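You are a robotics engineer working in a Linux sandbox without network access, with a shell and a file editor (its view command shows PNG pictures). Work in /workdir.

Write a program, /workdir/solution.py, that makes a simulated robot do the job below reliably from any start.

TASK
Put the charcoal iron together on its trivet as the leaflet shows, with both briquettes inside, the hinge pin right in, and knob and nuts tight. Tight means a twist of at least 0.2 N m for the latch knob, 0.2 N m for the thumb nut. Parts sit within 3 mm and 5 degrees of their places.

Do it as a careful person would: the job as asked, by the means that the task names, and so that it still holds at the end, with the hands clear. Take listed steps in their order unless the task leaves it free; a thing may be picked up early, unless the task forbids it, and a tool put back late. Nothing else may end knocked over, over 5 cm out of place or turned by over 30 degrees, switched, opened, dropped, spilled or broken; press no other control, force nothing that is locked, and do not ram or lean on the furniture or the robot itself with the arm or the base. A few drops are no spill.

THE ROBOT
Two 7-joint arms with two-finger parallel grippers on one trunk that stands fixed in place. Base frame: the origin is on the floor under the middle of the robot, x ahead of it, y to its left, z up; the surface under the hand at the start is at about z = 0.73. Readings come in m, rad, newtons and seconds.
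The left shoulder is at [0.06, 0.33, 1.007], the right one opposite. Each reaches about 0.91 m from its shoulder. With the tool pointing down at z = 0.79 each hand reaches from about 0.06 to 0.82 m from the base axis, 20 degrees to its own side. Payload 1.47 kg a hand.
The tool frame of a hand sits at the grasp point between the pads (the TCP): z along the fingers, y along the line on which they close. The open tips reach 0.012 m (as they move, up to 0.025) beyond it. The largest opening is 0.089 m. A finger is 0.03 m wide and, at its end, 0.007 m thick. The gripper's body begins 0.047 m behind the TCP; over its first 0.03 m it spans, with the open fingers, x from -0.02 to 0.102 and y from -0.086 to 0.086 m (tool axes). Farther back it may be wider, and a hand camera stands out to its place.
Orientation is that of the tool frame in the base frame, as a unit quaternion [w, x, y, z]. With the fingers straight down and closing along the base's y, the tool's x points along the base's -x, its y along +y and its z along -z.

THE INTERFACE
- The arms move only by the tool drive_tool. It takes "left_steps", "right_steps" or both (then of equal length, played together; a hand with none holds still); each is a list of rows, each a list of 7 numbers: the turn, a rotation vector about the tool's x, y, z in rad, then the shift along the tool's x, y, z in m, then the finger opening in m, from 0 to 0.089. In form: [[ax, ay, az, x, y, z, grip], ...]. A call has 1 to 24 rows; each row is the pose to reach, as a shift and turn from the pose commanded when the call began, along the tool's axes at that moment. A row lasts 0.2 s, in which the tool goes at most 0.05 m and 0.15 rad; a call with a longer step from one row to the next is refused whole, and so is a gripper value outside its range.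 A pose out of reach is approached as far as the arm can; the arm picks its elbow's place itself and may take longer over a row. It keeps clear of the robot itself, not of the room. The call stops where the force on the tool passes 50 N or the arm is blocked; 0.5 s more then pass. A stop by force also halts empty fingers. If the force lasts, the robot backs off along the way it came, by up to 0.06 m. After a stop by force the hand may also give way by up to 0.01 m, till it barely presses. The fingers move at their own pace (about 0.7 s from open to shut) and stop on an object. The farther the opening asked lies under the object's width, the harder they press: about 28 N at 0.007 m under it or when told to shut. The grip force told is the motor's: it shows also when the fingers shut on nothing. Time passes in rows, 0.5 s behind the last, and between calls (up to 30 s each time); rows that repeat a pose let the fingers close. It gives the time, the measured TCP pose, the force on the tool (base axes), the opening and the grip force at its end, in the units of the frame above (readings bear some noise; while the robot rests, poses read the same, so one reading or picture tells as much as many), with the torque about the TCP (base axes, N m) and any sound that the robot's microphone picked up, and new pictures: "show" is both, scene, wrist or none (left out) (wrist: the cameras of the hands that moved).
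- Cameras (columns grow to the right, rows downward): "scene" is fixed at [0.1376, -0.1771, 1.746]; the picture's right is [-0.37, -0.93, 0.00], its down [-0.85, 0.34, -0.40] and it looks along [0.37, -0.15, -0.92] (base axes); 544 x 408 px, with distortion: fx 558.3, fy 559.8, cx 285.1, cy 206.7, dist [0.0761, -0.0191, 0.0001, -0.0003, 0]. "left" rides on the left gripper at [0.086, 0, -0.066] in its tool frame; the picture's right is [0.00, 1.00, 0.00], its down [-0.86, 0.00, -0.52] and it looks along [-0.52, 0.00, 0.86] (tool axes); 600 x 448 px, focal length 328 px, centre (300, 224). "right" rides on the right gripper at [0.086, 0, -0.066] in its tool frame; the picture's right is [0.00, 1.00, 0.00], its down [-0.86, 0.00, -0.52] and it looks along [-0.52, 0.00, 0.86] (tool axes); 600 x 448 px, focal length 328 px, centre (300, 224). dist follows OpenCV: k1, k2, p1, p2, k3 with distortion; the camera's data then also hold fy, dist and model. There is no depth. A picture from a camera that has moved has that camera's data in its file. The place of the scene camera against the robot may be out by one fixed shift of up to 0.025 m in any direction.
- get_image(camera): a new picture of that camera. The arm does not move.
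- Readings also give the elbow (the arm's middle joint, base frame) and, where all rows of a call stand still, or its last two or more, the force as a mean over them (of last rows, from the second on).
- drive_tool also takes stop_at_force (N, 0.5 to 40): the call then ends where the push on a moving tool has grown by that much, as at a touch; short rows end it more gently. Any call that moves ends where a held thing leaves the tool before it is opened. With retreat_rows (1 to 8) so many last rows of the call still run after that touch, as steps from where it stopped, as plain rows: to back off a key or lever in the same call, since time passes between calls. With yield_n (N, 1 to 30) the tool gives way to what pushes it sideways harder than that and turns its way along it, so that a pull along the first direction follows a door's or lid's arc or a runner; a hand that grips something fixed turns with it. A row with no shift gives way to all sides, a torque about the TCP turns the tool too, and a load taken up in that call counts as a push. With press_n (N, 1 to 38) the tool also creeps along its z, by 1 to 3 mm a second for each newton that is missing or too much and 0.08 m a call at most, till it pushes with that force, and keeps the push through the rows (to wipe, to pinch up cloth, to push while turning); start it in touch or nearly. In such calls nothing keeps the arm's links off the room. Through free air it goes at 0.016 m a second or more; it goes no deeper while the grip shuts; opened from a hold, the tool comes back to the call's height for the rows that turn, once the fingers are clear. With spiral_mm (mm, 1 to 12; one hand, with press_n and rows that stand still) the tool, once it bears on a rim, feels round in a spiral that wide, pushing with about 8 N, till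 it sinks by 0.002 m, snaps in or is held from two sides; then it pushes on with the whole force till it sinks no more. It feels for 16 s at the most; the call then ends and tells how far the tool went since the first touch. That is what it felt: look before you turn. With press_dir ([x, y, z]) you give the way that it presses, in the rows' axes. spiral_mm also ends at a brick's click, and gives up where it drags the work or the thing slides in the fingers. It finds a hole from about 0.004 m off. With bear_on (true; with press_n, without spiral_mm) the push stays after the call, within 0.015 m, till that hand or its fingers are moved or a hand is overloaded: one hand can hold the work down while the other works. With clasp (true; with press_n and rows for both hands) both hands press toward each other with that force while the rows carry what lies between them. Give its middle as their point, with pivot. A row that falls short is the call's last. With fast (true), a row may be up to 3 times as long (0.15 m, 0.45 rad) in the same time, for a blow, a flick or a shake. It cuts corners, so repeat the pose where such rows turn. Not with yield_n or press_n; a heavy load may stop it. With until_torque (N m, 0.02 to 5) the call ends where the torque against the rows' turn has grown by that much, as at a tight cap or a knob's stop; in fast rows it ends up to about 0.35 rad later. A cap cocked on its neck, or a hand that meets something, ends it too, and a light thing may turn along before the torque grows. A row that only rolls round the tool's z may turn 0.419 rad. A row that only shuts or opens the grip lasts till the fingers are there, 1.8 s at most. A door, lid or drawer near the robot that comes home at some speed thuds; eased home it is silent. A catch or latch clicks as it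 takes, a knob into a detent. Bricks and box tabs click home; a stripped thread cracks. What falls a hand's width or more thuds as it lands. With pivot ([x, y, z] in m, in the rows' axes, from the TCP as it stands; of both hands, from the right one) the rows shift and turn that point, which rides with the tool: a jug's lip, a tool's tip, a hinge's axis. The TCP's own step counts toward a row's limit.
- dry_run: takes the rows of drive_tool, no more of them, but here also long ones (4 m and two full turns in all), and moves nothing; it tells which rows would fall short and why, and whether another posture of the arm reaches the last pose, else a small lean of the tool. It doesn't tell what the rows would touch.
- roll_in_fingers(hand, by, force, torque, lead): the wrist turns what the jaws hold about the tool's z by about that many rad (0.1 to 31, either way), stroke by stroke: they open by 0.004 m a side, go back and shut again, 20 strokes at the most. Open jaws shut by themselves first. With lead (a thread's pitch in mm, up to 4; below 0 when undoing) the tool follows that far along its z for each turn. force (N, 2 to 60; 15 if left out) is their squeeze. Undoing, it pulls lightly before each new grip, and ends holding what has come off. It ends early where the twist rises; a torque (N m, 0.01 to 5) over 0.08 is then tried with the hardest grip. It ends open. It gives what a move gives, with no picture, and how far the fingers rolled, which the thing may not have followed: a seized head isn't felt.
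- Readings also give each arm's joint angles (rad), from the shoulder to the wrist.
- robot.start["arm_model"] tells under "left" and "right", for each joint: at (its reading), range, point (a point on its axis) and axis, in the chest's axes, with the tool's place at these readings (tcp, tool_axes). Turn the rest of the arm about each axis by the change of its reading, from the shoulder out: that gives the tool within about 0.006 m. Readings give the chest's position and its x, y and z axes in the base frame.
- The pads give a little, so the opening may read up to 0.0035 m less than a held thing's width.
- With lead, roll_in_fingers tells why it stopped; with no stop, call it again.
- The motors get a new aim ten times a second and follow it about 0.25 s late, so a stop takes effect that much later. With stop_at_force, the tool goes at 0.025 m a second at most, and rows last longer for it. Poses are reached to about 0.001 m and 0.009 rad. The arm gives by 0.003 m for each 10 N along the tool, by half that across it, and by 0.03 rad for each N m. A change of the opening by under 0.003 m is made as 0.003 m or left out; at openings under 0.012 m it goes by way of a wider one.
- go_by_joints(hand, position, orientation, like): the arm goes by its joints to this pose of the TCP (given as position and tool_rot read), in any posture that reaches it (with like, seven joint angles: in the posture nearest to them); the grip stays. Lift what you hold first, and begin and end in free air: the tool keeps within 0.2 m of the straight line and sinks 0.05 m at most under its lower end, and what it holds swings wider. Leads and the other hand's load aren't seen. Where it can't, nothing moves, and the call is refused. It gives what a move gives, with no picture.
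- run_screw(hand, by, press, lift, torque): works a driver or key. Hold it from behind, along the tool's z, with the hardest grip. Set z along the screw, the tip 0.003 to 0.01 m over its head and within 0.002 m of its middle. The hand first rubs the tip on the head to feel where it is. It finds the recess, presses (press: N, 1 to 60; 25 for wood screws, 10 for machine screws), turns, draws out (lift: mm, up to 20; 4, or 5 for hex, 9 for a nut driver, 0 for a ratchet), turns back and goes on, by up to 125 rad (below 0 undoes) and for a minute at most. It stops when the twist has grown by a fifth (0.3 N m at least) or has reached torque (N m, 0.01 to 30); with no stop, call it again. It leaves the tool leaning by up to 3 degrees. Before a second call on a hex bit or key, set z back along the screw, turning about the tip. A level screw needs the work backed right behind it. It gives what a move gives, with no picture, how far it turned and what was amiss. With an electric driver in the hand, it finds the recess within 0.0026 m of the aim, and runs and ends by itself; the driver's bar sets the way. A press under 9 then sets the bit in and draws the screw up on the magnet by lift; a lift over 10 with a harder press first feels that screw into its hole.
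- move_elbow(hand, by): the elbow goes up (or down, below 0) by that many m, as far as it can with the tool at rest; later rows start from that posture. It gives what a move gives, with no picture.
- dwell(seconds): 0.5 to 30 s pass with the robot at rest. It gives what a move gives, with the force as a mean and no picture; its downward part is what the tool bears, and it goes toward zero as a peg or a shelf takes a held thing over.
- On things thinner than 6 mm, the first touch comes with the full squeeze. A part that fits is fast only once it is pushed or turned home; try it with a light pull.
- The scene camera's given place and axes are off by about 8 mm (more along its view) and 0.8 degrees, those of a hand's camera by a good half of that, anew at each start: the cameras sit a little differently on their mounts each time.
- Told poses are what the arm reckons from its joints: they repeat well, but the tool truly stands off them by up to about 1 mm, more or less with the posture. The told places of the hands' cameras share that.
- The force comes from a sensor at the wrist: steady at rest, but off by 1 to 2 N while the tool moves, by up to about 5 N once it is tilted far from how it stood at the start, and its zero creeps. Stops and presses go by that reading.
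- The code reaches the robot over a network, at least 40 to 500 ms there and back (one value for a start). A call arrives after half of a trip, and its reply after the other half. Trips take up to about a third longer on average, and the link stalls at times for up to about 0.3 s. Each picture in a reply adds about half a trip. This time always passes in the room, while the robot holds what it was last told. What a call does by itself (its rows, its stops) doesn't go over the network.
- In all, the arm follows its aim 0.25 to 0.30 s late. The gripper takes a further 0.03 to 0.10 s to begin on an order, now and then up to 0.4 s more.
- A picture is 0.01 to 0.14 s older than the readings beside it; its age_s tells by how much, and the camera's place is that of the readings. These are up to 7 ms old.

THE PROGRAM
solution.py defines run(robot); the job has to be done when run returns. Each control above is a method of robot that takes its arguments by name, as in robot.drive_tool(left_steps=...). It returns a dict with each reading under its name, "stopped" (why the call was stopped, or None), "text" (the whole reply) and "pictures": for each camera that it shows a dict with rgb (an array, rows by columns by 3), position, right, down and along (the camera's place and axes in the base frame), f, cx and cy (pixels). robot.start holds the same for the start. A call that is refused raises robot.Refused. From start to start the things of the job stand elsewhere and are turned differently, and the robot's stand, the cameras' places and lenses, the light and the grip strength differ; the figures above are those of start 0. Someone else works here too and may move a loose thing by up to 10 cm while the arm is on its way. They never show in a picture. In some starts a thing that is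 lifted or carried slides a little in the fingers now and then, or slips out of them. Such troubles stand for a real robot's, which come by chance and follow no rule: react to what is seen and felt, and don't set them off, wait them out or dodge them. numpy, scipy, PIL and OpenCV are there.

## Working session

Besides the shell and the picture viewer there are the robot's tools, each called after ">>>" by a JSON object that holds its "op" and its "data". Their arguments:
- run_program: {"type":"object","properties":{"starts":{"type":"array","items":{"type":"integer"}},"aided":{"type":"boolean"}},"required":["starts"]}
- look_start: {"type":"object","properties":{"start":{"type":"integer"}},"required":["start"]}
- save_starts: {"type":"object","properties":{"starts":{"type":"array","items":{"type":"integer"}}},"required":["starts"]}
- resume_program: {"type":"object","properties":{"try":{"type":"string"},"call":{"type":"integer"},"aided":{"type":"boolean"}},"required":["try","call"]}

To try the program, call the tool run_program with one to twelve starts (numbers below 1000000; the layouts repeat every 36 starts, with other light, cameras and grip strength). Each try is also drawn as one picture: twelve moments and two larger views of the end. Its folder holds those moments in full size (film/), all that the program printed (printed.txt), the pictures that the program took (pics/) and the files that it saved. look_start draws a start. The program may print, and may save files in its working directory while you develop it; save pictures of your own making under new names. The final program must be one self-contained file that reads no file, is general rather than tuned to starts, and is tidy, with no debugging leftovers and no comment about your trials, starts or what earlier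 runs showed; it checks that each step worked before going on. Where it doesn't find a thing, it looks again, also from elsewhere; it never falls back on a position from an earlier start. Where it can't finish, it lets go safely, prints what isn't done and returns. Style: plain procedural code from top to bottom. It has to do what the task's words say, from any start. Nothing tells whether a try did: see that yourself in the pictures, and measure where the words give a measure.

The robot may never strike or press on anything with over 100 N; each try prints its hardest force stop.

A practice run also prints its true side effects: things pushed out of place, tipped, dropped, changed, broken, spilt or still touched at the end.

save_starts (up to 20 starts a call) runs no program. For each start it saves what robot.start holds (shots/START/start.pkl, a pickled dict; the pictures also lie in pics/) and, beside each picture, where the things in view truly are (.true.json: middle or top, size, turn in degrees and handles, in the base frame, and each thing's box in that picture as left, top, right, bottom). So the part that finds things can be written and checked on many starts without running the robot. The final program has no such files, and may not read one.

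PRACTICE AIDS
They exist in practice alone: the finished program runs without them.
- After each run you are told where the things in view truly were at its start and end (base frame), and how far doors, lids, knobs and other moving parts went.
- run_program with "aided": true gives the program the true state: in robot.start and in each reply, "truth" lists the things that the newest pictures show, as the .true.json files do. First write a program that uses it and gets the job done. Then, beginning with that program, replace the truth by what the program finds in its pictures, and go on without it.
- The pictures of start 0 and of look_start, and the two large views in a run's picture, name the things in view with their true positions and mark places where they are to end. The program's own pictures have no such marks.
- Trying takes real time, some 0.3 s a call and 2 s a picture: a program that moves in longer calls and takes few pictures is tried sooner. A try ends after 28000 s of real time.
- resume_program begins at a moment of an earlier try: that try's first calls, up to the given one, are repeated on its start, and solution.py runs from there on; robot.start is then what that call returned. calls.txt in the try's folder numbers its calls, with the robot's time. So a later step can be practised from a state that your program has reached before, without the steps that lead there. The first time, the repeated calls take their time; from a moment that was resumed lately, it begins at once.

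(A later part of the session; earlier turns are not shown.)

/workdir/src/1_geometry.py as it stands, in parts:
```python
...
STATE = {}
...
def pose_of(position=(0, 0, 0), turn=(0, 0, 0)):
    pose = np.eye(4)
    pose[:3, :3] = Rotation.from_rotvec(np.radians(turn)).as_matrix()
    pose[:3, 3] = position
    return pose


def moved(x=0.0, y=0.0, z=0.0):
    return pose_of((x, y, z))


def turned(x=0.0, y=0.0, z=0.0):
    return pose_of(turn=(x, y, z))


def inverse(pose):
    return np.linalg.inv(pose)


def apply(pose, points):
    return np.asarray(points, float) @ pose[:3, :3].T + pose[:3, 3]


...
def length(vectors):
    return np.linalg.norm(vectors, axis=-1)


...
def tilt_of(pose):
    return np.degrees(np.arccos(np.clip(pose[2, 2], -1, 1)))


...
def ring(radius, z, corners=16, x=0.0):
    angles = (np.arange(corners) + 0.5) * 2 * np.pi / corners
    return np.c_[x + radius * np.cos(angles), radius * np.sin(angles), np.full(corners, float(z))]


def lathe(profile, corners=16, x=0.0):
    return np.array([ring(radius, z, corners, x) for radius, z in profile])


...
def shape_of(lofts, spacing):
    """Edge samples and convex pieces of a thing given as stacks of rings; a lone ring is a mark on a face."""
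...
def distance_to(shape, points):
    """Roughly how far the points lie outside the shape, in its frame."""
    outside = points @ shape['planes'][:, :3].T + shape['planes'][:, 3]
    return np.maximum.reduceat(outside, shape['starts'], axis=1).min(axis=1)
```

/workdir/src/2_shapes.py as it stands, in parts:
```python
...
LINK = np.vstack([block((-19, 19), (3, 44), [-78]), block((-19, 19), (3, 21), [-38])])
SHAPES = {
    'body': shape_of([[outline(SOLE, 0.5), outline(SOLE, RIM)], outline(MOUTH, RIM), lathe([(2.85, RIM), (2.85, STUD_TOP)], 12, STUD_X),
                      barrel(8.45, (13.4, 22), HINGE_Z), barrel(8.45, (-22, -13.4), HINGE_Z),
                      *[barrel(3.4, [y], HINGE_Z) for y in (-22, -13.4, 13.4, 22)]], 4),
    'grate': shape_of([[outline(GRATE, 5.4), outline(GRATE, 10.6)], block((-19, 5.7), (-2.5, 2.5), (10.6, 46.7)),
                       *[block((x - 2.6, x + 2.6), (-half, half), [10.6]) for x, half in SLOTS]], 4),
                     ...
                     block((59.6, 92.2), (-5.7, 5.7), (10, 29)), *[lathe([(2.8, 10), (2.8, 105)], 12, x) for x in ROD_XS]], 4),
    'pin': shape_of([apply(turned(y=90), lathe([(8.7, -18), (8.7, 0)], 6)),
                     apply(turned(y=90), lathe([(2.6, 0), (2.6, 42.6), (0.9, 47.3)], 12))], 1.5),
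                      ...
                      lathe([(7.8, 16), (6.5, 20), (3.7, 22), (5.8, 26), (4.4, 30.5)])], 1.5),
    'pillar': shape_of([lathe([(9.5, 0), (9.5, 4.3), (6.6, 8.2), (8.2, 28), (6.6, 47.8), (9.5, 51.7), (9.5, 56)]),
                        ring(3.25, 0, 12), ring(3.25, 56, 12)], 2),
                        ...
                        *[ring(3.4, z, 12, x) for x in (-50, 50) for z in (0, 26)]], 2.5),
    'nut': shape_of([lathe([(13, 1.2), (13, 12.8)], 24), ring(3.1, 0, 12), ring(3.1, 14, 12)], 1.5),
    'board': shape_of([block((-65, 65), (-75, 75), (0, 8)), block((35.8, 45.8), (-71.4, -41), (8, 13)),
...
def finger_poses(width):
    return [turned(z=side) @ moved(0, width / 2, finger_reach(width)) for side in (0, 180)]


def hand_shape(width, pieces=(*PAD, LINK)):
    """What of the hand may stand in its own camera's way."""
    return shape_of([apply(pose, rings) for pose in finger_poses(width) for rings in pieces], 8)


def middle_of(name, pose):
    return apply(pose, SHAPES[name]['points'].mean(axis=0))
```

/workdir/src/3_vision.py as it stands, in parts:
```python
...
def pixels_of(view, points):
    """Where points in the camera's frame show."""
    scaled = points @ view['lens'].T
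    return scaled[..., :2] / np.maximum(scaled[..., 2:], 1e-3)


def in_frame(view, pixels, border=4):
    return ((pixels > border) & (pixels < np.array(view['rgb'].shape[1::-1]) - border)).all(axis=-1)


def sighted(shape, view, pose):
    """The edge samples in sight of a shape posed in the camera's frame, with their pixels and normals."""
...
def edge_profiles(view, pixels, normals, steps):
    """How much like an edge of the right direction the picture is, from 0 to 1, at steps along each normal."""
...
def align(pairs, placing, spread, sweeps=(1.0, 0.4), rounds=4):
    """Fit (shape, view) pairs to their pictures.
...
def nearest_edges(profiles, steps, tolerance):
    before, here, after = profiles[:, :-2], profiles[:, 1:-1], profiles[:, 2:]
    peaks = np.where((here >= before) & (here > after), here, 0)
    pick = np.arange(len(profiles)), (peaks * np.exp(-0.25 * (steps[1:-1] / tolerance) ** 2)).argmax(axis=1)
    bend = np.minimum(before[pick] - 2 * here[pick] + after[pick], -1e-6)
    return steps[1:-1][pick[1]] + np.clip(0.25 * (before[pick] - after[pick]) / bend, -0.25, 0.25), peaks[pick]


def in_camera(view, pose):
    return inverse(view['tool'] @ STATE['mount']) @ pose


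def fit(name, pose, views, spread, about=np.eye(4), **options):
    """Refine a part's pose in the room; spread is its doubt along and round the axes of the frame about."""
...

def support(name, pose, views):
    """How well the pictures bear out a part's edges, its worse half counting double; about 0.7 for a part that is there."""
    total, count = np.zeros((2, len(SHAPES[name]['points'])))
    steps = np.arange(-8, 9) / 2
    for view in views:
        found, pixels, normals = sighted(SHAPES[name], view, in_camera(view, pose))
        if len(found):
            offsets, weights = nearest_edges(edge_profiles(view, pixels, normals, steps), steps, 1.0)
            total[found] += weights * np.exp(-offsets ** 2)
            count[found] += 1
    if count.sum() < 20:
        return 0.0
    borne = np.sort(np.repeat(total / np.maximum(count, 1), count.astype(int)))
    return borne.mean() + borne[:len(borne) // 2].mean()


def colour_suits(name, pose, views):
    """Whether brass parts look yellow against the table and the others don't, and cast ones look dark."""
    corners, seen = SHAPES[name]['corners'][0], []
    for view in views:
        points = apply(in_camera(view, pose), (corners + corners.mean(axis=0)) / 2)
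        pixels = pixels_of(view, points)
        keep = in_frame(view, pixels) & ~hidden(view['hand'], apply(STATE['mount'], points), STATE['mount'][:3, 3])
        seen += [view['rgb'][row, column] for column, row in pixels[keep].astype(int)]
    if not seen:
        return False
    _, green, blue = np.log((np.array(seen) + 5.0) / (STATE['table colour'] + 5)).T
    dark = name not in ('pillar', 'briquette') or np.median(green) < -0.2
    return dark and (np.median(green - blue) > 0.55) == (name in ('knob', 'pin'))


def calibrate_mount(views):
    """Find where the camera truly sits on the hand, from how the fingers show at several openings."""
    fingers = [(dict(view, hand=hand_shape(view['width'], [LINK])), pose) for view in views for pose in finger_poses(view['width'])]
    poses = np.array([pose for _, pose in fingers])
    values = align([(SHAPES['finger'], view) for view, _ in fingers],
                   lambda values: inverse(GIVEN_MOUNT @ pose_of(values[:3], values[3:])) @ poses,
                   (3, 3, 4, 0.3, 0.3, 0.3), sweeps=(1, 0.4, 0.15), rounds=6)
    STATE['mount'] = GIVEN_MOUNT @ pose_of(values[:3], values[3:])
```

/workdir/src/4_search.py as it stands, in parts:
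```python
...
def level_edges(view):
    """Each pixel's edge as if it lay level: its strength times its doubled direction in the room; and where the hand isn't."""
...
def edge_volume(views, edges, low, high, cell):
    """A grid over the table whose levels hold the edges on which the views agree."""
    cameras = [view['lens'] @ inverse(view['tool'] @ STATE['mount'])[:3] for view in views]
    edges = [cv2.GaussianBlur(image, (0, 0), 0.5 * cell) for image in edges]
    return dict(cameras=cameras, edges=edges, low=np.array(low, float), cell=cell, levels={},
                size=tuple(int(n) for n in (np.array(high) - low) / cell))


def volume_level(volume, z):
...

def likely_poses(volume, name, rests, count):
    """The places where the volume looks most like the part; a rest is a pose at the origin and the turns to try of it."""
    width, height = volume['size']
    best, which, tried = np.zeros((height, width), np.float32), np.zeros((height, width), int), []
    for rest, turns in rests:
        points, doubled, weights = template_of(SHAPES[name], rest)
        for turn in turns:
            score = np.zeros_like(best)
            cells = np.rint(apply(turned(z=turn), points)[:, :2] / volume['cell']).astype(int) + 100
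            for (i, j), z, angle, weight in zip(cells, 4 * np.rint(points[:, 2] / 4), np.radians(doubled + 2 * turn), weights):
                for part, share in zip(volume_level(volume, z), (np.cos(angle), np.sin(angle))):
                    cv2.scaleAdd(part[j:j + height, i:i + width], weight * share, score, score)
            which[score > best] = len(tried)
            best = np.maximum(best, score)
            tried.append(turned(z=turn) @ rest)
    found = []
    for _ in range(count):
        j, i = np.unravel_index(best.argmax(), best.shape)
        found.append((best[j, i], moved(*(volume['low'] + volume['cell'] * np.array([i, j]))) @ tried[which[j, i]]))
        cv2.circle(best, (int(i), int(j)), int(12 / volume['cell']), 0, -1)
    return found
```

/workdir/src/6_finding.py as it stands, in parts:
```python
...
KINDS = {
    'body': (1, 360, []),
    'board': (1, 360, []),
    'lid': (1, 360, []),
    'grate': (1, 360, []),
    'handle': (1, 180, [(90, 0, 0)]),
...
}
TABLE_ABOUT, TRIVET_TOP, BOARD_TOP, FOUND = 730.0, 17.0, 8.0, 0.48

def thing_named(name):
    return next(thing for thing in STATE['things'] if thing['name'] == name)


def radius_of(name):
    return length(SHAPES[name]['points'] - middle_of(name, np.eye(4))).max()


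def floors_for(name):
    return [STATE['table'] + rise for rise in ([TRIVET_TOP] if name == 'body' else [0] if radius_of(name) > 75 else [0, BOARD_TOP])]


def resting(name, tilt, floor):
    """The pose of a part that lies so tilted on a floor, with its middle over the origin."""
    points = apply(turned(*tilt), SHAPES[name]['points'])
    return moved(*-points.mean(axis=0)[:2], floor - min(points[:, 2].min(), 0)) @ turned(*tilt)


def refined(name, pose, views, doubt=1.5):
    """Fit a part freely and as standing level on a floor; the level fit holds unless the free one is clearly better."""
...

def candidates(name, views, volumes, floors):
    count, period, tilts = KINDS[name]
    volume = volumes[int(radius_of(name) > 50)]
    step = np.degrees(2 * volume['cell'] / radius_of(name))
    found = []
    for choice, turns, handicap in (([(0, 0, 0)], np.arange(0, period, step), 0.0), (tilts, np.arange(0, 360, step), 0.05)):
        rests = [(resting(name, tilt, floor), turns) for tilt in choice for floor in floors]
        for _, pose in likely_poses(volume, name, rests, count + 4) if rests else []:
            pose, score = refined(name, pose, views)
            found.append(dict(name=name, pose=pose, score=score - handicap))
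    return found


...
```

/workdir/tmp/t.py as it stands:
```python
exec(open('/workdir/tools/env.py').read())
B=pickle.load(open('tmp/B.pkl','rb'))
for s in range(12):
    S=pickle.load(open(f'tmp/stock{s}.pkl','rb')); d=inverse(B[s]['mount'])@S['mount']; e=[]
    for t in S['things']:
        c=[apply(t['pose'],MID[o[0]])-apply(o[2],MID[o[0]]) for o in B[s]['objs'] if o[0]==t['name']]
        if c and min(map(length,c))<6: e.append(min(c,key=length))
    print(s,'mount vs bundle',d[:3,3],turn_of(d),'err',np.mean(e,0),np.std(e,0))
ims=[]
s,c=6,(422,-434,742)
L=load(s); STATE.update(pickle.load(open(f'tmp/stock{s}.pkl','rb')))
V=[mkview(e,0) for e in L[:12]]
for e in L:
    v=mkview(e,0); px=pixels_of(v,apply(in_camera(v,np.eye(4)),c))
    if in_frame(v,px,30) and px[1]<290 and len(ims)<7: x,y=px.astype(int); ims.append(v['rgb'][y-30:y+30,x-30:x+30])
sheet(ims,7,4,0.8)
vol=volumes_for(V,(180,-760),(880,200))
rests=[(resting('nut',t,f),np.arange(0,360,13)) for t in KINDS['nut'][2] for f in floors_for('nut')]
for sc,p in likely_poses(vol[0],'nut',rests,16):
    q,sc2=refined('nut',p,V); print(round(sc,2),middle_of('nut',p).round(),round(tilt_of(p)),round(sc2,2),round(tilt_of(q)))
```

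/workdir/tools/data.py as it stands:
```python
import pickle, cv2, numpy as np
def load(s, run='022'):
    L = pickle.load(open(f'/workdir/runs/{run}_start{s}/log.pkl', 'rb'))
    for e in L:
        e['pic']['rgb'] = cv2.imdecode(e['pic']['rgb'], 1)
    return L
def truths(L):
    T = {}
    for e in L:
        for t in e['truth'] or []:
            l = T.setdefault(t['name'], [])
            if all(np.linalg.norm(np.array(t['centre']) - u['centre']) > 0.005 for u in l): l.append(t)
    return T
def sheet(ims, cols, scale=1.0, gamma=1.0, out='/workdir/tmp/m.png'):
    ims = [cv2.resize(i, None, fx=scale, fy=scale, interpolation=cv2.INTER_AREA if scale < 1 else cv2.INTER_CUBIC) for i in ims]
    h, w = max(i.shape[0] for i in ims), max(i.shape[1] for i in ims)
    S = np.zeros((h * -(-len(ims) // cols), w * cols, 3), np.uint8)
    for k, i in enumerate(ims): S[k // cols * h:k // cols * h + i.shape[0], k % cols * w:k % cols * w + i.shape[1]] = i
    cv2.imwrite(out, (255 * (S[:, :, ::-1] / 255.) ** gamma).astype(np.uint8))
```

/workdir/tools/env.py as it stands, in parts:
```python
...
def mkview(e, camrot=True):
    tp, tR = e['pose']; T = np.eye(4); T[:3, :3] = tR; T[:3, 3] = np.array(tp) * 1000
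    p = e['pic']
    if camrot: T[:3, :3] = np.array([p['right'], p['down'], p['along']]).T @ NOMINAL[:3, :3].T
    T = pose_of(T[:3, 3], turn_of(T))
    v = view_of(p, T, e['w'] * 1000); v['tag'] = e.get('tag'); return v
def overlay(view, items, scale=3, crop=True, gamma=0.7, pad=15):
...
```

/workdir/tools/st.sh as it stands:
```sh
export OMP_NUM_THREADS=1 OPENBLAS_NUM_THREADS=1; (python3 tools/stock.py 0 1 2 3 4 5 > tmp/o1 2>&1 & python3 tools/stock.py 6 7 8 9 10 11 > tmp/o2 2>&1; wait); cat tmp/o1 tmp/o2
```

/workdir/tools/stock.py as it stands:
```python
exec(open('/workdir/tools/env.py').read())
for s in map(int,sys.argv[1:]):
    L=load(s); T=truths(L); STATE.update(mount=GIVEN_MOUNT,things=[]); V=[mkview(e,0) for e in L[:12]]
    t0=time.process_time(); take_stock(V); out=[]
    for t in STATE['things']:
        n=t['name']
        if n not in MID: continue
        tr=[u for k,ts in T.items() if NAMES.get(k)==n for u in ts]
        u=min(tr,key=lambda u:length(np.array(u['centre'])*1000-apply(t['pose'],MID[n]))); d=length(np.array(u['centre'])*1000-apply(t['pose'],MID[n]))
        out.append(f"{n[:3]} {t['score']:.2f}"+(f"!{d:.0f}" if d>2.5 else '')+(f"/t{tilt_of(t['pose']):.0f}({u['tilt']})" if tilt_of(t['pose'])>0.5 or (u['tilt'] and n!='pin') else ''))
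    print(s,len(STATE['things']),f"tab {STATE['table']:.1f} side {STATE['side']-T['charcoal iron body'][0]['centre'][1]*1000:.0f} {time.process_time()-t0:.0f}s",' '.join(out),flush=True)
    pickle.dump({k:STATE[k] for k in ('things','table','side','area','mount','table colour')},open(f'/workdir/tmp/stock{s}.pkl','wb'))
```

View /workdir/tmp/m.png

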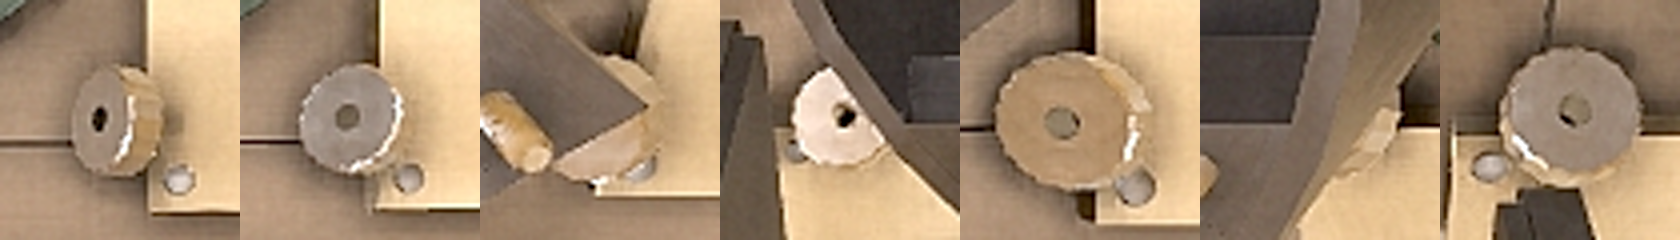

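```bash
cd /workdir && python3 - <<'E'
s=open('src/3_vision.py').read()
s=s[:s.index('def calibrate_mount')]+'''def calibrate_mount(views, things=(), sweeps=(1, 0.4, 0.15)):
    """Find where the camera truly sits on the hand, from the fingers at several openings and things seen from several sides."""
    fingers = [(dict(view, hand=hand_shape(view['width'], [LINK]), blockers=()), pose) for view in views for pose in finger_poses(view['width'])]
    pairs = [(SHAPES['finger'], view) for view, _ in fingers] + [(SHAPES[thing['name']], view) for thing in things for view in views]
    hands, first = inverse([view['tool'] for view in views]), STATE['mount']

    def placing(values):
        changes = [pose_of(six[:3], six[3:]) for six in values.reshape(-1, 6)]
        seen = [hands @ thing['pose'] @ change for thing, change in zip(things, changes[1:])]
        return inverse(first @ changes[0]) @ np.concatenate([[pose for _, pose in fingers], *seen])

    values = align(pairs, placing, [3, 3, 4, 0.3, 0.3, 0.3] + [2, 2, 2, 0.01, 0.01, 0.5] * len(things), sweeps, rounds=8)
    STATE['mount'] = first @ pose_of(values[:3], values[3:6])
    for thing, six in zip(things, values.reshape(-1, 6)[1:]):
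        thing['pose'] = thing['pose'] @ pose_of(six[:3], six[3:])
'''
open('src/3_vision.py','w').write(s)

s=open('src/4_search.py').read()
s=s.replace("""    found = []
    for _ in range(count):""","""    for spots in taken:
        cv2.fillConvexPoly(best, cv2.convexHull(np.int32((spots - volume['low']) / volume['cell'])), 0)
    found = []
    for _ in range(count):""").replace("def likely_poses(volume, name, rests, count):","def likely_poses(volume, name, rests, count, taken):")
s=s.replace('''"""The places where the volume looks most like the part; a rest is a pose at the origin and the turns to try of it."""''','''"""The poses outside the taken outlines where the volume looks most like the part; a rest is a pose and the turns to try."""''')
s=s.replace("found.append((best[j, i], moved(*(volume['low'] + volume['cell'] * np.array([i, j]))) @ tried[which[j, i]]))","found.append(moved(*(volume['low'] + volume['cell'] * np.array([i, j]))) @ tried[which[j, i]])")
open('src/4_search.py','w').write(s)

s=open('src/6_finding.py').read()
a=s.index('def candidates')
s=s[:a]+'''def candidates(name, views, volumes, tilts, floors, taken=()):
    count, period, _ = KINDS[name]
    volume = volumes[int(radius_of(name) > 50)]
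    step = np.degrees(2 * volume['cell'] / radius_of(name))
    rests = [(resting(name, tilt, floor), np.arange(0, 360 if any(tilt) else period, step)) for tilt in tilts for floor in floors]
    fits = [refined(name, pose, views) for pose in likely_poses(volume, name, rests, count + 4, taken)] if rests else []
    return [dict(name=name, pose=pose, score=score) for pose, score in fits]


def points_of(thing):
    return apply(thing['pose'], SHAPES[thing['name']]['points'])


def overlap(one, other):
    """Whether much of one thing would lie inside the other."""
    points = apply(inverse(other['pose']), points_of(one))
    return (distance_to(SHAPES[other['name']], (2 * points + points.mean(axis=0)) / 3) < 0).mean() > 0.2


def known():
    return [thing for thing in STATE['things'] if not thing.get('lost') and thing is not STATE['held']]


def lacking(name):
    return KINDS[name][0] - sum(thing['name'] == name and not thing.get('lost') for thing in STATE['things'])


def block_views(views):
    """Let the large things hide from the views what lies behind them."""
    large = [(SHAPES[thing['name']], thing['pose']) for thing in known() if thing['name'] in ('body', 'lid')]
    return [dict(view, blockers=view['blockers'] + large) for view in views]


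def adopt(found, least):
    """Add the best of the things found to those known, as far as they are lacking and there is room for them."""
    for thing in sorted(found, key=lambda thing: -thing['score']):
        if lacking(thing['name']) and thing['score'] > least and not any(overlap(thing, other) for other in known()):
            lost = [other for other in STATE['things'] if other.get('lost') and other['name'] == thing['name']]
            if lost:
                lost[0].update(thing, lost=False)
            else:
                STATE['things'].append(thing)


def find_lacking(views, volumes):
    """Search for the large things, then the small ones as they usually stand, then the rest in any way that they may lie."""
    for names, odd in ((list(KINDS)[:5], False), (KINDS, False), (KINDS, True)):
        taken = [points_of(thing)[:, :2] for thing in known() if thing['name'] not in ('board', 'trivet')]
        found = [thing for name in names if lacking(name) for tilts in ([(0, 0, 0)], KINDS[name][2] * odd)
                 for thing in candidates(name, block_views(views), volumes, tilts, floors_for(name), taken)]
        adopt(found, FOUND if odd else FOUND + 0.1)


def volumes_for(views, low, high):
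    edges = [level_edges(view) for view in views]
    return [edge_volume(views, edges, low, high, cell) for cell in (1.5, 3.0)]


def table_side(volume, beyond):
    """The y of the table's right edge: the first long line along x past the things on it."""
    lines = -volume_level(volume, STATE['table'])[0][100:-100, 100:-100].mean(axis=1)
    ys = volume['low'][1] + volume['cell'] * np.arange(len(lines))
    peaks = (lines > np.roll(lines, 1)) & (lines >= np.roll(lines, -1)) & (lines > 0.6 * lines[ys < beyond].max()) & (ys < beyond)
    return ys[peaks].max()


def find_body(views):
    STATE['table colour'] = np.median(np.vstack([view['rgb'][:280:4, ::4].reshape(-1, 3) for view in views]), axis=0)
    floors = STATE['table'] + TRIVET_TOP + np.arange(-16, 17, 8)
    adopt(candidates('body', views, volumes_for(views, *WORKSPACE), [(0, 0, 0)], floors), FOUND)


def take_stock(views):
    """Learn the table and what lies on it round the iron's body."""
    body = thing_named('body')
    STATE['table'] = body['pose'][2, 3] - TRIVET_TOP
    STATE['things'].append(dict(name='trivet', pose=body['pose']))
    volumes = volumes_for(views, *WORKSPACE)
    find_lacking(views, volumes)
    STATE['area'] = cv2.convexHull(np.float32(np.vstack([points_of(thing) for thing in known()])[:, :2]))
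    STATE['side'] = table_side(volumes[0], min(points_of(thing)[:, 1].mean() for thing in known()) - 8)
'''
s=s.replace("TABLE_ABOUT, TRIVET_TOP, BOARD_TOP, FOUND = 730.0, 17.0, 8.0, 0.48","WORKSPACE = (180, -760), (880, 200)\nTRIVET_TOP, BOARD_TOP, FOUND = 17.0, 8.0, 0.48")
open('src/6_finding.py','w').write(s)
s=open('tools/env.py').read()
s=s.replace("v['tag'] = e.get('tag');","v['tag'] = e.get('tag'); v['blockers'] = [];")
open('tools/env.py','w').write(s)
s=open('tools/stock.py').read()
s=s.replace("things=[])","things=[],held=None,table=730.0)").replace("take_stock(V);","calibrate_mount(V); find_body(V); calibrate_mount(V+[mkview(e,0) for e in L[12:15]],known(),()); take_stock(V);")
open('tools/stock.py','w').write(s)
E
sh tools/st.sh; head -8 tmp/t.py > tools/stockerr.py; python3 tools/stockerr.py
```

```text
0 14 tab 729.0 side -360 16s bod 1.00 gra 1.01 han 0.80 lid 0.66 nut 1.00 bri 0.97 bri 0.97 nut 0.94 pil 0.86 pil 0.82 pin 0.63 kno 0.56
1 14 tab 729.4 side -360 13s bod 1.06 gra 1.09 han 0.98 lid 0.64 bri 1.02 pil 0.98 bri 0.97 pil 0.96 nut 0.91 nut 0.90/t4(0) kno 0.86 pin 0.82
2 14 tab 728.6 side -360 14s bod 1.05 gra 1.08 han 0.92 lid 0.66 bri 1.09 bri 1.08 pil 1.05 pil 0.93 nut 0.87 nut 0.86 kno 0.79 pin 0.69
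3 14 tab 728.5 side -361 14s bod 1.21 gra 1.26 han 1.04 lid 0.76 bri 1.12 bri 1.11 pil 1.08 pil 1.04 nut 0.98 kno 0.93 nut 0.91 pin 0.87
4 14 tab 728.7 side -361 15s bod 1.10 gra 1.19 han 1.05 lid 0.77 bri 1.17 bri 1.15 pil 1.11 pil 1.07 nut 1.03 nut 0.96 pin 0.87 kno 0.68!3/t0(9)
5 14 tab 729.1 side -361 13s bod 1.15 gra 1.13 han 1.06 lid 0.78 pil 1.23 pil 1.15 bri 1.08 bri 1.06 pin 0.97 nut 0.96 kno 0.93 nut 0.89
6 14 tab 729.0 side -360 17s bod 1.16 gra 1.19 han 1.07 lid 0.83 pil 1.10 bri 1.05 pil 1.04 bri 1.03 kno 0.86 pin 0.84 nut 0.78 nut 0.69!288/t78(0)
7 14 tab 729.5 side -360 13s bod 1.08 gra 1.18 han 0.98 lid 0.71 pil 1.11 bri 1.10 pil 1.08 bri 1.06 pin 0.95 kno 0.84 nut 0.73 nut 0.67
8 14 tab 728.5 side -360 14s bod 1.09 gra 1.13 han 0.97 lid 0.69 pil 1.08 nut 1.05/t17(14) bri 1.03 bri 1.00 pil 0.99 nut 0.98 pin 0.77 kno 0.71
9 14 tab 728.5 side -362 14s bod 0.96 gra 1.08 han 0.94 lid 0.70 bri 1.00 bri 0.99 pil 0.90 nut 0.85 pil 0.83 nut 0.78 pin 0.67 kno 0.64/t6(0)
10 14 tab 728.5 side -362 14s bod 0.99 gra 1.12 han 0.91 lid 0.77 nut 1.36 bri 1.08 bri 1.00 pil 0.90 pil 0.85 pin 0.76 nut 0.76 kno 0.65
11 14 tab 728.9 side -361 16s bod 0.77 gra 0.88 han 0.68 pil 0.96 bri 0.87 bri 0.86 pil 0.83 nut 0.70 nut 0.68/t7(0) kno 0.67 pin 0.64 lid 0.57
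0 mount vs bundle [ 0.14 -0.12  0.08] [-0.05 -0.04  0.09] err [ 0.26  0.37 -0.91] [0.32 0.58 0.29]
1 mount vs bundle [ 0.08 -0.18  0.12] [-0.11 -0.03  0.04] err [ 0.37  0.82 -0.36] [0.33 0.64 0.8 ]
2 mount vs bundle [-0.16 -0.19  0.15] [-0.09  0.06 -0.07] err [-0.07 -0.02 -1.17] [0.36 0.53 0.28]
3 mount vs bundle [ 0.04 -0.2  -0.04] [-0.09 -0.01  0.06] err [-0.12  0.25 -1.18] [0.31 0.5  0.24]
4 mount vs bundle [-0.09 -0.28 -0.  ] [-0.13  0.02 -0.05] err [ 0.21  0.17 -1.18] [0.37 0.62 0.29]
5 mount vs bundle [ 0.06 -0.16  0.17] [-0.09 -0.03  0.02] err [ 0.13  0.69 -1.12] [0.36 0.69 0.37]
6 mount vs bundle [ 0.2  -0.05 -0.  ] [-0.01 -0.09  0.03] err [ 0.72  1.04 -1.12] [0.43 0.74 0.49]
7 mount vs bundle [ 0.12 -0.11  0.02] [-0.06 -0.07 -0.01] err [ 0.77  0.04 -0.54] [0.22 0.71 0.26]
8 mount vs bundle [ 0.02 -0.13  0.21] [-0.06 -0.01  0.02] err [-0.16  0.09 -1.35] [0.4  0.58 0.35]
9 mount vs bundle [-0.07 -0.25  0.12] [-0.11  0.01 -0.06] err [ 0.23 -0.15 -1.4 ] [0.3  0.72 0.22]
10 mount vs bundle [-0.11 -0.27  0.23] [-0.14  0.05 -0.03] err [-0.17  0.13 -1.28] [0.21 0.7  0.39]
11 mount vs bundle [ 0.14 -0.13  0.07] [-0.06 -0.05  0.08] err [ 0.77 -0.37 -1.26] [0.46 0.72 0.36]
```

```bash
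cd /workdir && cat > tmp/t.py <<'E'
exec(open('/workdir/tools/env.py').read())
s,c=6,(422,-434,742)
L=load(s); STATE.update(pickle.load(open(f'tmp/stock{s}.pkl','rb')),held=None)
bad=STATE['things'].pop()
V=block_views([mkview(e,0) for e in L[:12]])
best=[]
for t in (20,30,40,50):
  for a in range(0,360,30):
    p=moved(*c[:2])@turned(z=a)@resting('nut',(0,t,0),729); q,sc=refined('nut',p,V); best.append((sc,t,a,tilt_of(q),middle_of('nut',q),q))
best.sort(key=lambda b:-b[0])
for b in best[:4]: print(b[:5])
vol=volumes_for(V,*WORKSPACE)
taken = [points_of(thing)[:, :2] for thing in known() if thing['name'] not in ('board', 'trivet')]
for t in KINDS['nut'][2]:
  rests=[(resting('nut',t,f),np.arange(0,360,13)) for f in floors_for('nut')]
  for p in likely_poses(vol[0],'nut',rests,6,taken):
    q,sc2=refined('nut',p,V); print(middle_of('nut',p).round(),round(tilt_of(p)),round(sc2,2),round(tilt_of(q)),end=' | ')
  print()
ims=[]
for q in (best[0][5],bad['pose']):
  k=0
  for v in V:
    px=pixels_of(v,middle_of('nut',in_camera(v,q)))
    if in_frame(v,px,30) and px[1]<300 and k<4 and len(sighted(SHAPES['nut'],v,in_camera(v,q))[0]): ims.append(overlay(v,[(SHAPES['nut'],in_camera(v,q))],5)); k+=1
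sheet(ims,4)
E
python3 tmp/t.py
```

```text
(np.float64(0.8258320788745133), 40, 90, np.float64(45.968670279747734), array([ 422.88, -433.25,  740.22]))
(np.float64(0.8256834404238014), 30, 120, np.float64(45.87327086756972), array([ 422.88, -433.25,  740.17]))
(np.float64(0.825465386660149), 50, 60, np.float64(46.04867756927505), array([ 422.86, -433.25,  740.2 ]))
(np.float64(0.8252416589081208), 50, 90, np.float64(46.03766731441241), array([ 422.89, -433.26,  740.23]))
[514. 137. 748.] 25 0.37 0 | [513. 191. 748.] 25 0.35 12 | [350. 137. 740.] 25 0.31 19 | [435. 179. 740.] 25 0.42 32 | [435.  94. 740.] 25 0.44 26 | [351.  98. 740.] 25 0.35 34 | 
[516. 138. 743.] 50 0.26 34 | [514. 191. 751.] 50 0.19 56 | [ 423. -433.  743.] 50 0.78 54 | [582. 155. 743.] 50 0.48 47 | [434.  92. 743.] 50 0.42 46 | [432. 178. 743.] 50 0.43 38 | 
[ 720. -382.  742.] 90 0.62 77 | [ 723. -394.  742.] 90 0.68 78 | [ 718. -370.  742.] 90 0.56 79 | [ 712. -344.  750.] 90 0.53 104 | [ 488. -562.  750.] 90 0.26 97 | [326. 146. 742.] 90 0.33 100 | 
```

View /workdir/tmp/m.png

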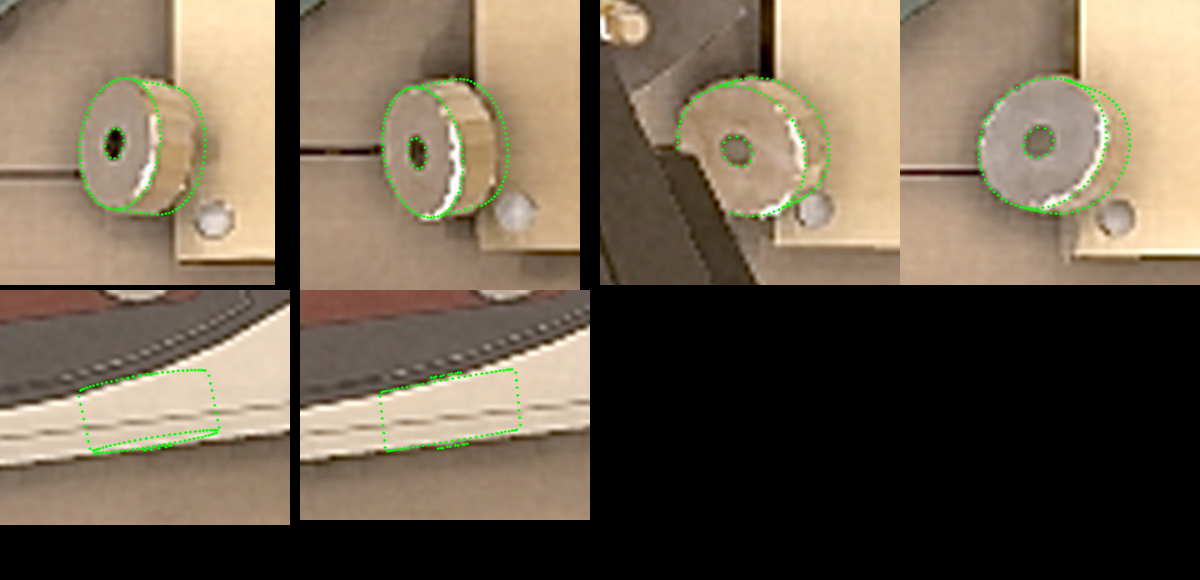

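```bash
cd /workdir && cat > tmp/t.py <<'E'
exec(open('/workdir/tools/env.py').read())
ims=[]
for f,box in (('019_start0/n_held',(230,250,370,390)),('019_start0/n_sp',(230,250,370,390)),('021_start0/tight',(230,250,370,390))):
    im=cv2.imread(f'runs/{f}.png')[:,:,::-1]; ims.append(im[box[1]:box[3],box[0]:box[2]])
B=pickle.load(open('tmp/B.pkl','rb')); best=[]
for s in (3,4,5,6,7):
    L=load(s); STATE['mount']=B[s]['mount']
    for e in L[12:]:
        v=mkview(e,0)
        for n,p,_ in B[s]['objs']:
            if n!='nut': continue
            c=in_camera(v,p); eye=inverse(c)[:3,3]; px=pixels_of(v,apply(c,(0,0,7)))
            if in_frame(v,px,36) and px[1]<250 and c[2,3]>0: best.append((length(eye[:2])/eye[2]/length(eye),v['rgb'][int(px[1])-35:int(px[1])+35,int(px[0])-35:int(px[0])+35]))
best.sort(key=lambda b:-b[0]); ims+=[cv2.resize(b[1],None,fx=2,fy=2,interpolation=cv2.INTER_CUBIC) for b in best[:7]]
sheet(ims,5,2.5,0.8)
E
python3 tmp/t.py
```

```text
(no output)
```

View /workdir/tmp/m.png

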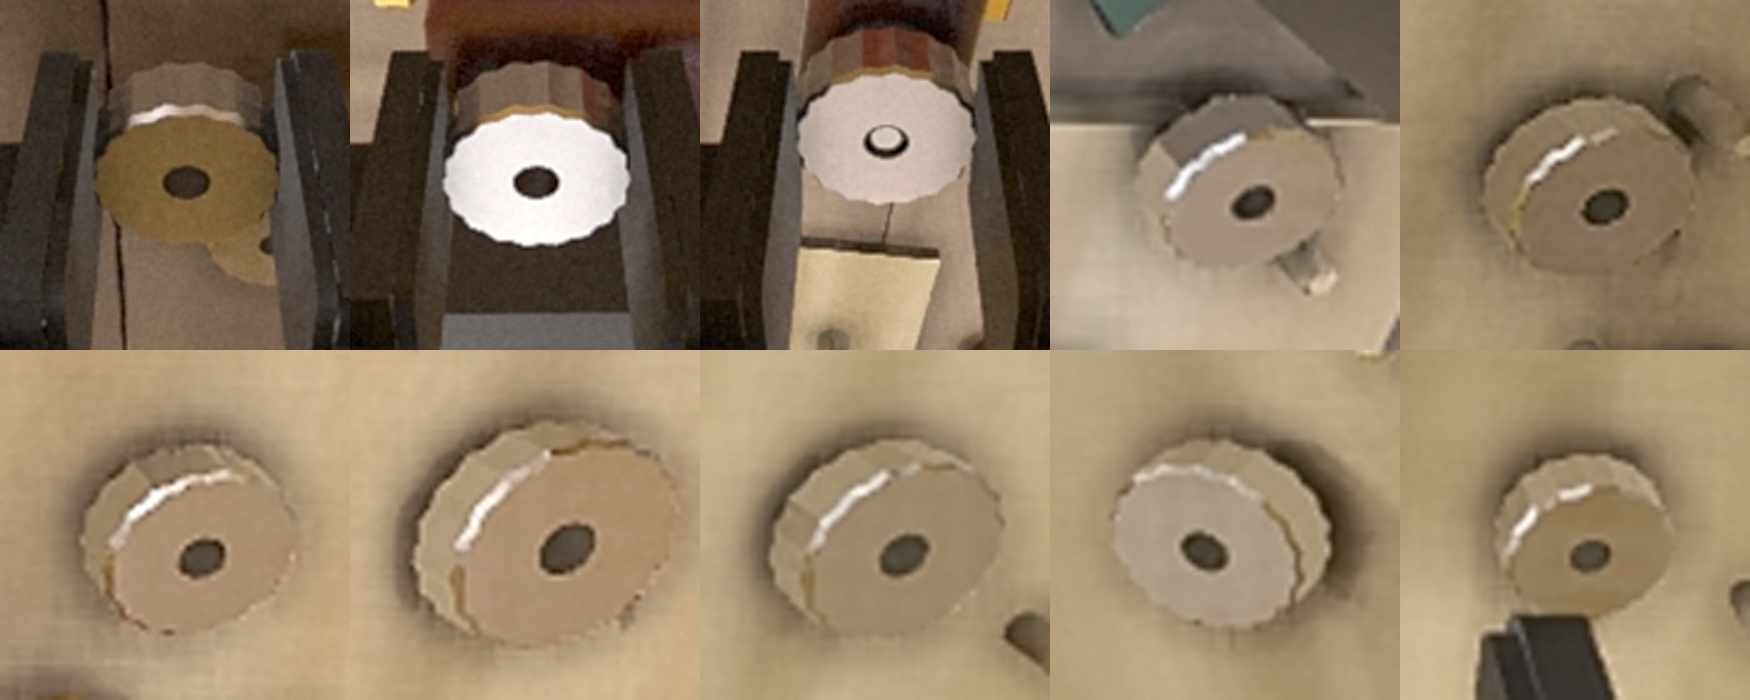

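```bash
cd /workdir && cat > tmp/t.py <<'E'
exec(open('/workdir/tools/env.py').read())
D=[]
for s in (3,4,5,6,8,1):
    L=load(s); S=pickle.load(open(f'tmp/stock{s}.pkl','rb')); V=[mkview(e,0) for e in L[12:]]
    for t in S['things']:
        if t['name']=='nut' and tilt_of(t['pose'])<1:
            STATE['mount']=S['mount']; D.append((S['mount'],t['pose'],[v for v in V if in_frame(v,pixels_of(v,middle_of('nut',in_camera(v,t['pose']))),10)]))
def ev(r,lo,hi,hole=3.1):
    SHAPES['nut']=shape_of([lathe([(r,lo),(r,hi)],24),ring(hole,0,12),ring(hole,14,12)],1.5); out=[]
    for m,p,V in D:
        STATE['mount']=m; q=fit('nut',p,V,(.5,.5,.5,.01,.01,.01),sweeps=()); out.append((support('nut',q,V),q[2,3]-p[2,3]))
    print(r,lo,hi,hole,np.mean(out,0).round(3).tolist())
for lo in (0,1.2,2,3,4,5): ev(13,lo,12.8)
for hi in (12,13.4,14): ev(13,2,hi)
for r in (12.7,13.3): ev(r,2,13)
for h in (2.9,3.3): ev(13,2,13,h)
E
python3 tmp/t.py; python3 - <<'E'
import cv2,sys
sys.path.insert(0,'/workdir/tools')
from data import *
L=load(4); a=L[8]['pic']['rgb']; b=L[9]['pic']['rgb']
sheet([a[0:110,60:260],b[0:140,200:400]],2,4)
E
```

```text
13 0 12.8 3.1 [0.777, -0.052]
13 1.2 12.8 3.1 [0.783, -0.023]
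13 2 12.8 3.1 [0.82, 0.21]
13 3 12.8 3.1 [0.907, 0.307]
13 4 12.8 3.1 [0.956, 0.083]
13 5 12.8 3.1 [0.93, -0.221]
13 2 12 3.1 [0.86, 0.928]
13 2 13.4 3.1 [0.789, -0.288]
13 2 14 3.1 [0.763, -0.741]
12.7 2 13 3.1 [0.86, 0.705]
13.3 2 13 3.1 [0.742, -0.315]
13 2 13 2.9 [0.802, 0.066]
13 2 13 3.3 [0.811, 0.03]
```

View /workdir/tmp/m.png

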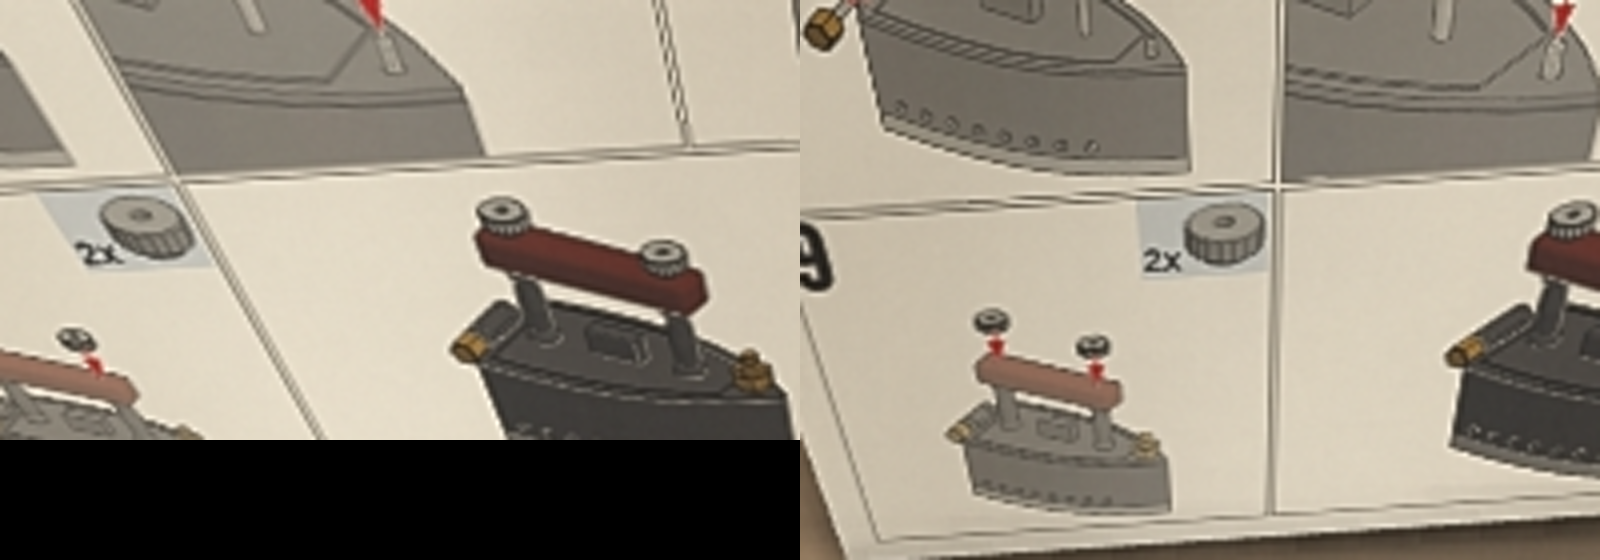

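```bash
cd /workdir && python3 - <<'E'
s=open('src/3_vision.py').read()
a,b=s.index('def support'),s.index('def colour_suits')
s=s[:a]+'''def support(name, pose, views):
    """How well the pictures bear out a part's edges, in their worse half plus in their worst direction."""
    total, count = np.zeros((2, len(SHAPES[name]['points'])))
    steps, worst = np.arange(-8, 9) / 2, 0.0
    for view in views:
        found, pixels, normals = sighted(SHAPES[name], view, in_camera(view, pose))
        if len(found):
            offsets, weights = nearest_edges(edge_profiles(view, pixels, normals, steps), steps, 1.0)
            borne = weights * np.exp(-offsets ** 2)
            total[found] += borne
            count[found] += 1
            shares = np.linalg.solve(normals.T @ normals + 0.1 * np.eye(2), normals.T * borne @ normals)
            worst += len(found) * np.linalg.eigvals(shares).real.min()
    if count.sum() < 20:
        return 0.0
    borne = np.sort(np.repeat(total / np.maximum(count, 1), count.astype(int)))
    return borne[:len(borne) // 2].mean() + worst / count.sum()


'''+s[b:]
open('src/3_vision.py','w').write(s)
s=open('src/6_finding.py').read()
s=s.replace("""        found = [thing for name in names if lacking(name) for tilts in ([(0, 0, 0)], KINDS[name][2] * odd)
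                 for thing in candidates(name, block_views(views), volumes, tilts, floors_for(name), taken)]""","""        found = [thing for name in names if lacking(name) for tilt in [(0, 0, 0)] + KINDS[name][2] * odd
                 for thing in candidates(name, block_views(views), volumes, tilt, floors_for(name), taken)]""")
s=s.replace("def candidates(name, views, volumes, tilts, floors, taken=()):","def candidates(name, views, volumes, tilt, floors, taken=()):")
s=s.replace("step)) for tilt in tilts for floor in floors]","step)) for floor in floors]").replace("count + 4, taken)] if rests else []","count + 4, taken)]").replace("[(0, 0, 0)], floors), FOUND)","(0, 0, 0), floors), FOUND)")
open('src/6_finding.py','w').write(s)
E
cat > tmp/t.py <<'E'
exec(open('/workdir/tools/env.py').read())
M={'nut':(lambda p:shape_of([lathe([(p[0],p[1]),(p[0],p[2])],24),lathe([(8.5,0),(8.5,3)],12),ring(p[3],0,12),ring(p[3],14,12)],1.5),[13,4,12.8,3.1],[.2,.5,.4,.2]),
 'knob':(lambda p:shape_of([lathe([(p[0],0),(p[0],4)]),lathe([(p[1],p[2]),(p[1],p[3])],6),lathe([(p[4],16),(p[5],p[6]),(3.7,22),(p[7],p[8]),(p[9],p[10])])],1.5),[9.4,13.4,5,15,7.8,6.5,20,5.8,26,4.4,30.5],[.6,.2,.7,.7,.6,.7,.7,.3,.7,.5,.7]),
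 'pin':(lambda p:shape_of([apply(turned(y=90),lathe([(p[0],p[1]),(p[0],0)],6)),apply(turned(y=90),lathe([(p[2],0),(p[2],p[3]),(p[4],p[5])],12))],1.5),[8.7,-18,2.6,42.6,.9,47.3],[.25,.4,.2,.8,.4,.5])}
for n in sys.argv[1:]:
    D=[]
    for s in (3,5,6,8,1,7):
        L=load(s); S=pickle.load(open(f'tmp/stock{s}.pkl','rb')); V=[mkview(e,0) for e in L[12:]]
        for t in S['things']:
            if t['name']==n and tilt_of(t['pose'])<1:
                STATE['mount']=S['mount']; D.append((S['mount'],t['pose'],[v for v in V if in_frame(v,pixels_of(v,middle_of(n,in_camera(v,t['pose']))),10)][-5:]))
        del V
    f,p,st=M[n]
    def ev(p):
        SHAPES[n]=f(p); out=[]
        for m,q,V in D:
            STATE['mount']=m; r=fit(n,q,V,(.5,.5,.5,.01,.01,.3),sweeps=()); out.append((support(n,r,V),r[2,3]-q[2,3]))
        return np.mean(out,0)
    b=ev(p); print(n,b)
    for it in range(3):
        for i in range(len(p)):
            for d in (st[i],-st[i]):
                q=list(p); q[i]+=d; e=ev(q)
                if e[0]>b[0]+0.003: b,p=e,q; break
    print(n,b,np.round(p,1).tolist())
E
export OMP_NUM_THREADS=1 OPENBLAS_NUM_THREADS=1; (python3 tmp/t.py knob > tmp/o1 & python3 tmp/t.py nut pin; wait; cat tmp/o1)
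```

```text
nut [0.94 0.2 ]
nut [0.99 0.03] [13.2, 4.5, 12.8, 3.5]
pin [0.79 0.14]
pin [0.9  0.22] [8.7, -17.2, 2.4, 41.8, 0.5, 47.3]
knob [0.71 0.04]
knob [ 0.83 -0.12] [8.8, 13.4, 5.7, 15.0, 7.8, 5.8, 20.0, 6.1, 25.3, 4.9, 29.1]
```

```bash
cd /workdir && python3 - <<'E'
s=open('src/2_shapes.py').read()
a,b=s.index("    'pin': shape_of"),s.index("    'pillar': shape_of")
s=s[:a]+"""    'pin': shape_of([apply(turned(y=90), lathe([(8.7, -17.4), (8.7, 0)], 6)),
                     apply(turned(y=90), lathe([(2.45, 0), (2.45, 41.8), (0.5, 47.3)], 12))], 1.5),
    'knob': shape_of([lathe([(13.4, 5.6), (13.4, 15)], 6), lathe([(8.9, 0), (8.9, 4)]),
                      lathe([(7.8, 16), (5.8, 20), (3.7, 22), (6.1, 25.4), (4.8, 29.3)])], 1.5),
"""+s[b:]
s=s.replace("shape_of([lathe([(13, 1.2), (13, 12.8)], 24), ring(3.1, 0, 12), ring(3.1, 14, 12)], 1.5)","shape_of([lathe([(13.1, 4.4), (13.1, 12.8)], 24), lathe([(8.5, 0), (8.5, 3)], 12), ring(3.4, 0, 12), ring(3.4, 14, 12)], 1.5)")
open('src/2_shapes.py','w').write(s)
E
sh tools/st.sh
```

```text
0 14 tab 729.0 side -360 16s bod 0.94 gra 0.89 han 0.74 lid 0.62 nut 1.01 nut 0.99 bri 0.95 bri 0.93 pil 0.84 pil 0.79 kno 0.74 pin 0.69
1 14 tab 729.4 side -360 16s bod 1.02 gra 0.98 han 0.87 lid 0.61 bri 0.99 nut 0.97 pil 0.95 nut 0.93 bri 0.91 kno 0.90 pil 0.88 pin 0.83
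2 14 tab 728.6 side -360 15s bod 1.00 gra 0.96 han 0.90 lid 0.62 bri 1.04 bri 1.04 pil 1.01 nut 0.94 nut 0.90 pil 0.89 kno 0.78 pin 0.68
3 14 tab 728.5 side -361 15s bod 1.17 gra 1.15 han 0.89 lid 0.73 bri 1.07 bri 1.06 nut 1.04 pil 1.03 pil 1.00 nut 0.98 kno 0.93 pin 0.83
4 14 tab 728.7 side -361 15s bod 1.07 gra 1.10 han 0.97 lid 0.73 bri 1.14 bri 1.10 nut 1.06 pil 1.06 pil 1.02 nut 0.96 pin 0.85 kno 0.69/t8(9)
5 14 tab 729.1 side -361 13s bod 1.11 han 0.98 gra 0.98 lid 0.73 pil 1.18 pil 1.12 nut 1.10 bri 1.03 bri 1.03 nut 0.96 pin 0.95 kno 0.91
6 14 tab 729.0 side -360 20s bod 1.12 gra 1.06 han 0.93 lid 0.79 pil 1.08 bri 1.03 pil 1.01 bri 0.98 pin 0.86 nut 0.85 kno 0.84 nut 1.00/t47(49)
7 14 tab 729.5 side -360 15s bod 1.05 gra 1.07 han 0.89 lid 0.68 bri 1.07 pil 1.05 pil 1.03 bri 1.01 pin 0.93 kno 0.88 nut 0.75 nut 0.72
8 14 tab 728.5 side -360 15s bod 1.05 gra 1.00 han 0.90 lid 0.65 nut 1.12 nut 1.05/t14(14) pil 1.05 bri 1.01 bri 0.97 pil 0.97 kno 0.83 pin 0.80!3
9 14 tab 728.5 side -362 15s bod 0.89 gra 0.98 han 0.84 lid 0.66 bri 0.96 bri 0.94 nut 0.91 pil 0.87 nut 0.84 pil 0.79 pin 0.66 kno 0.62
10 14 tab 728.5 side -362 14s bod 0.95 gra 1.00 han 0.82 lid 0.71 nut 1.35 bri 1.04 bri 0.98 pil 0.88 pil 0.79 nut 0.75 pin 0.73 kno 0.66
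11 14 tab 728.9 side -361 18s bod 0.69 gra 0.73 pil 0.91 bri 0.83 bri 0.82 nut 0.81 pil 0.81 pin 0.72 nut 0.71 kno 0.69 han 0.54 lid 0.53
```

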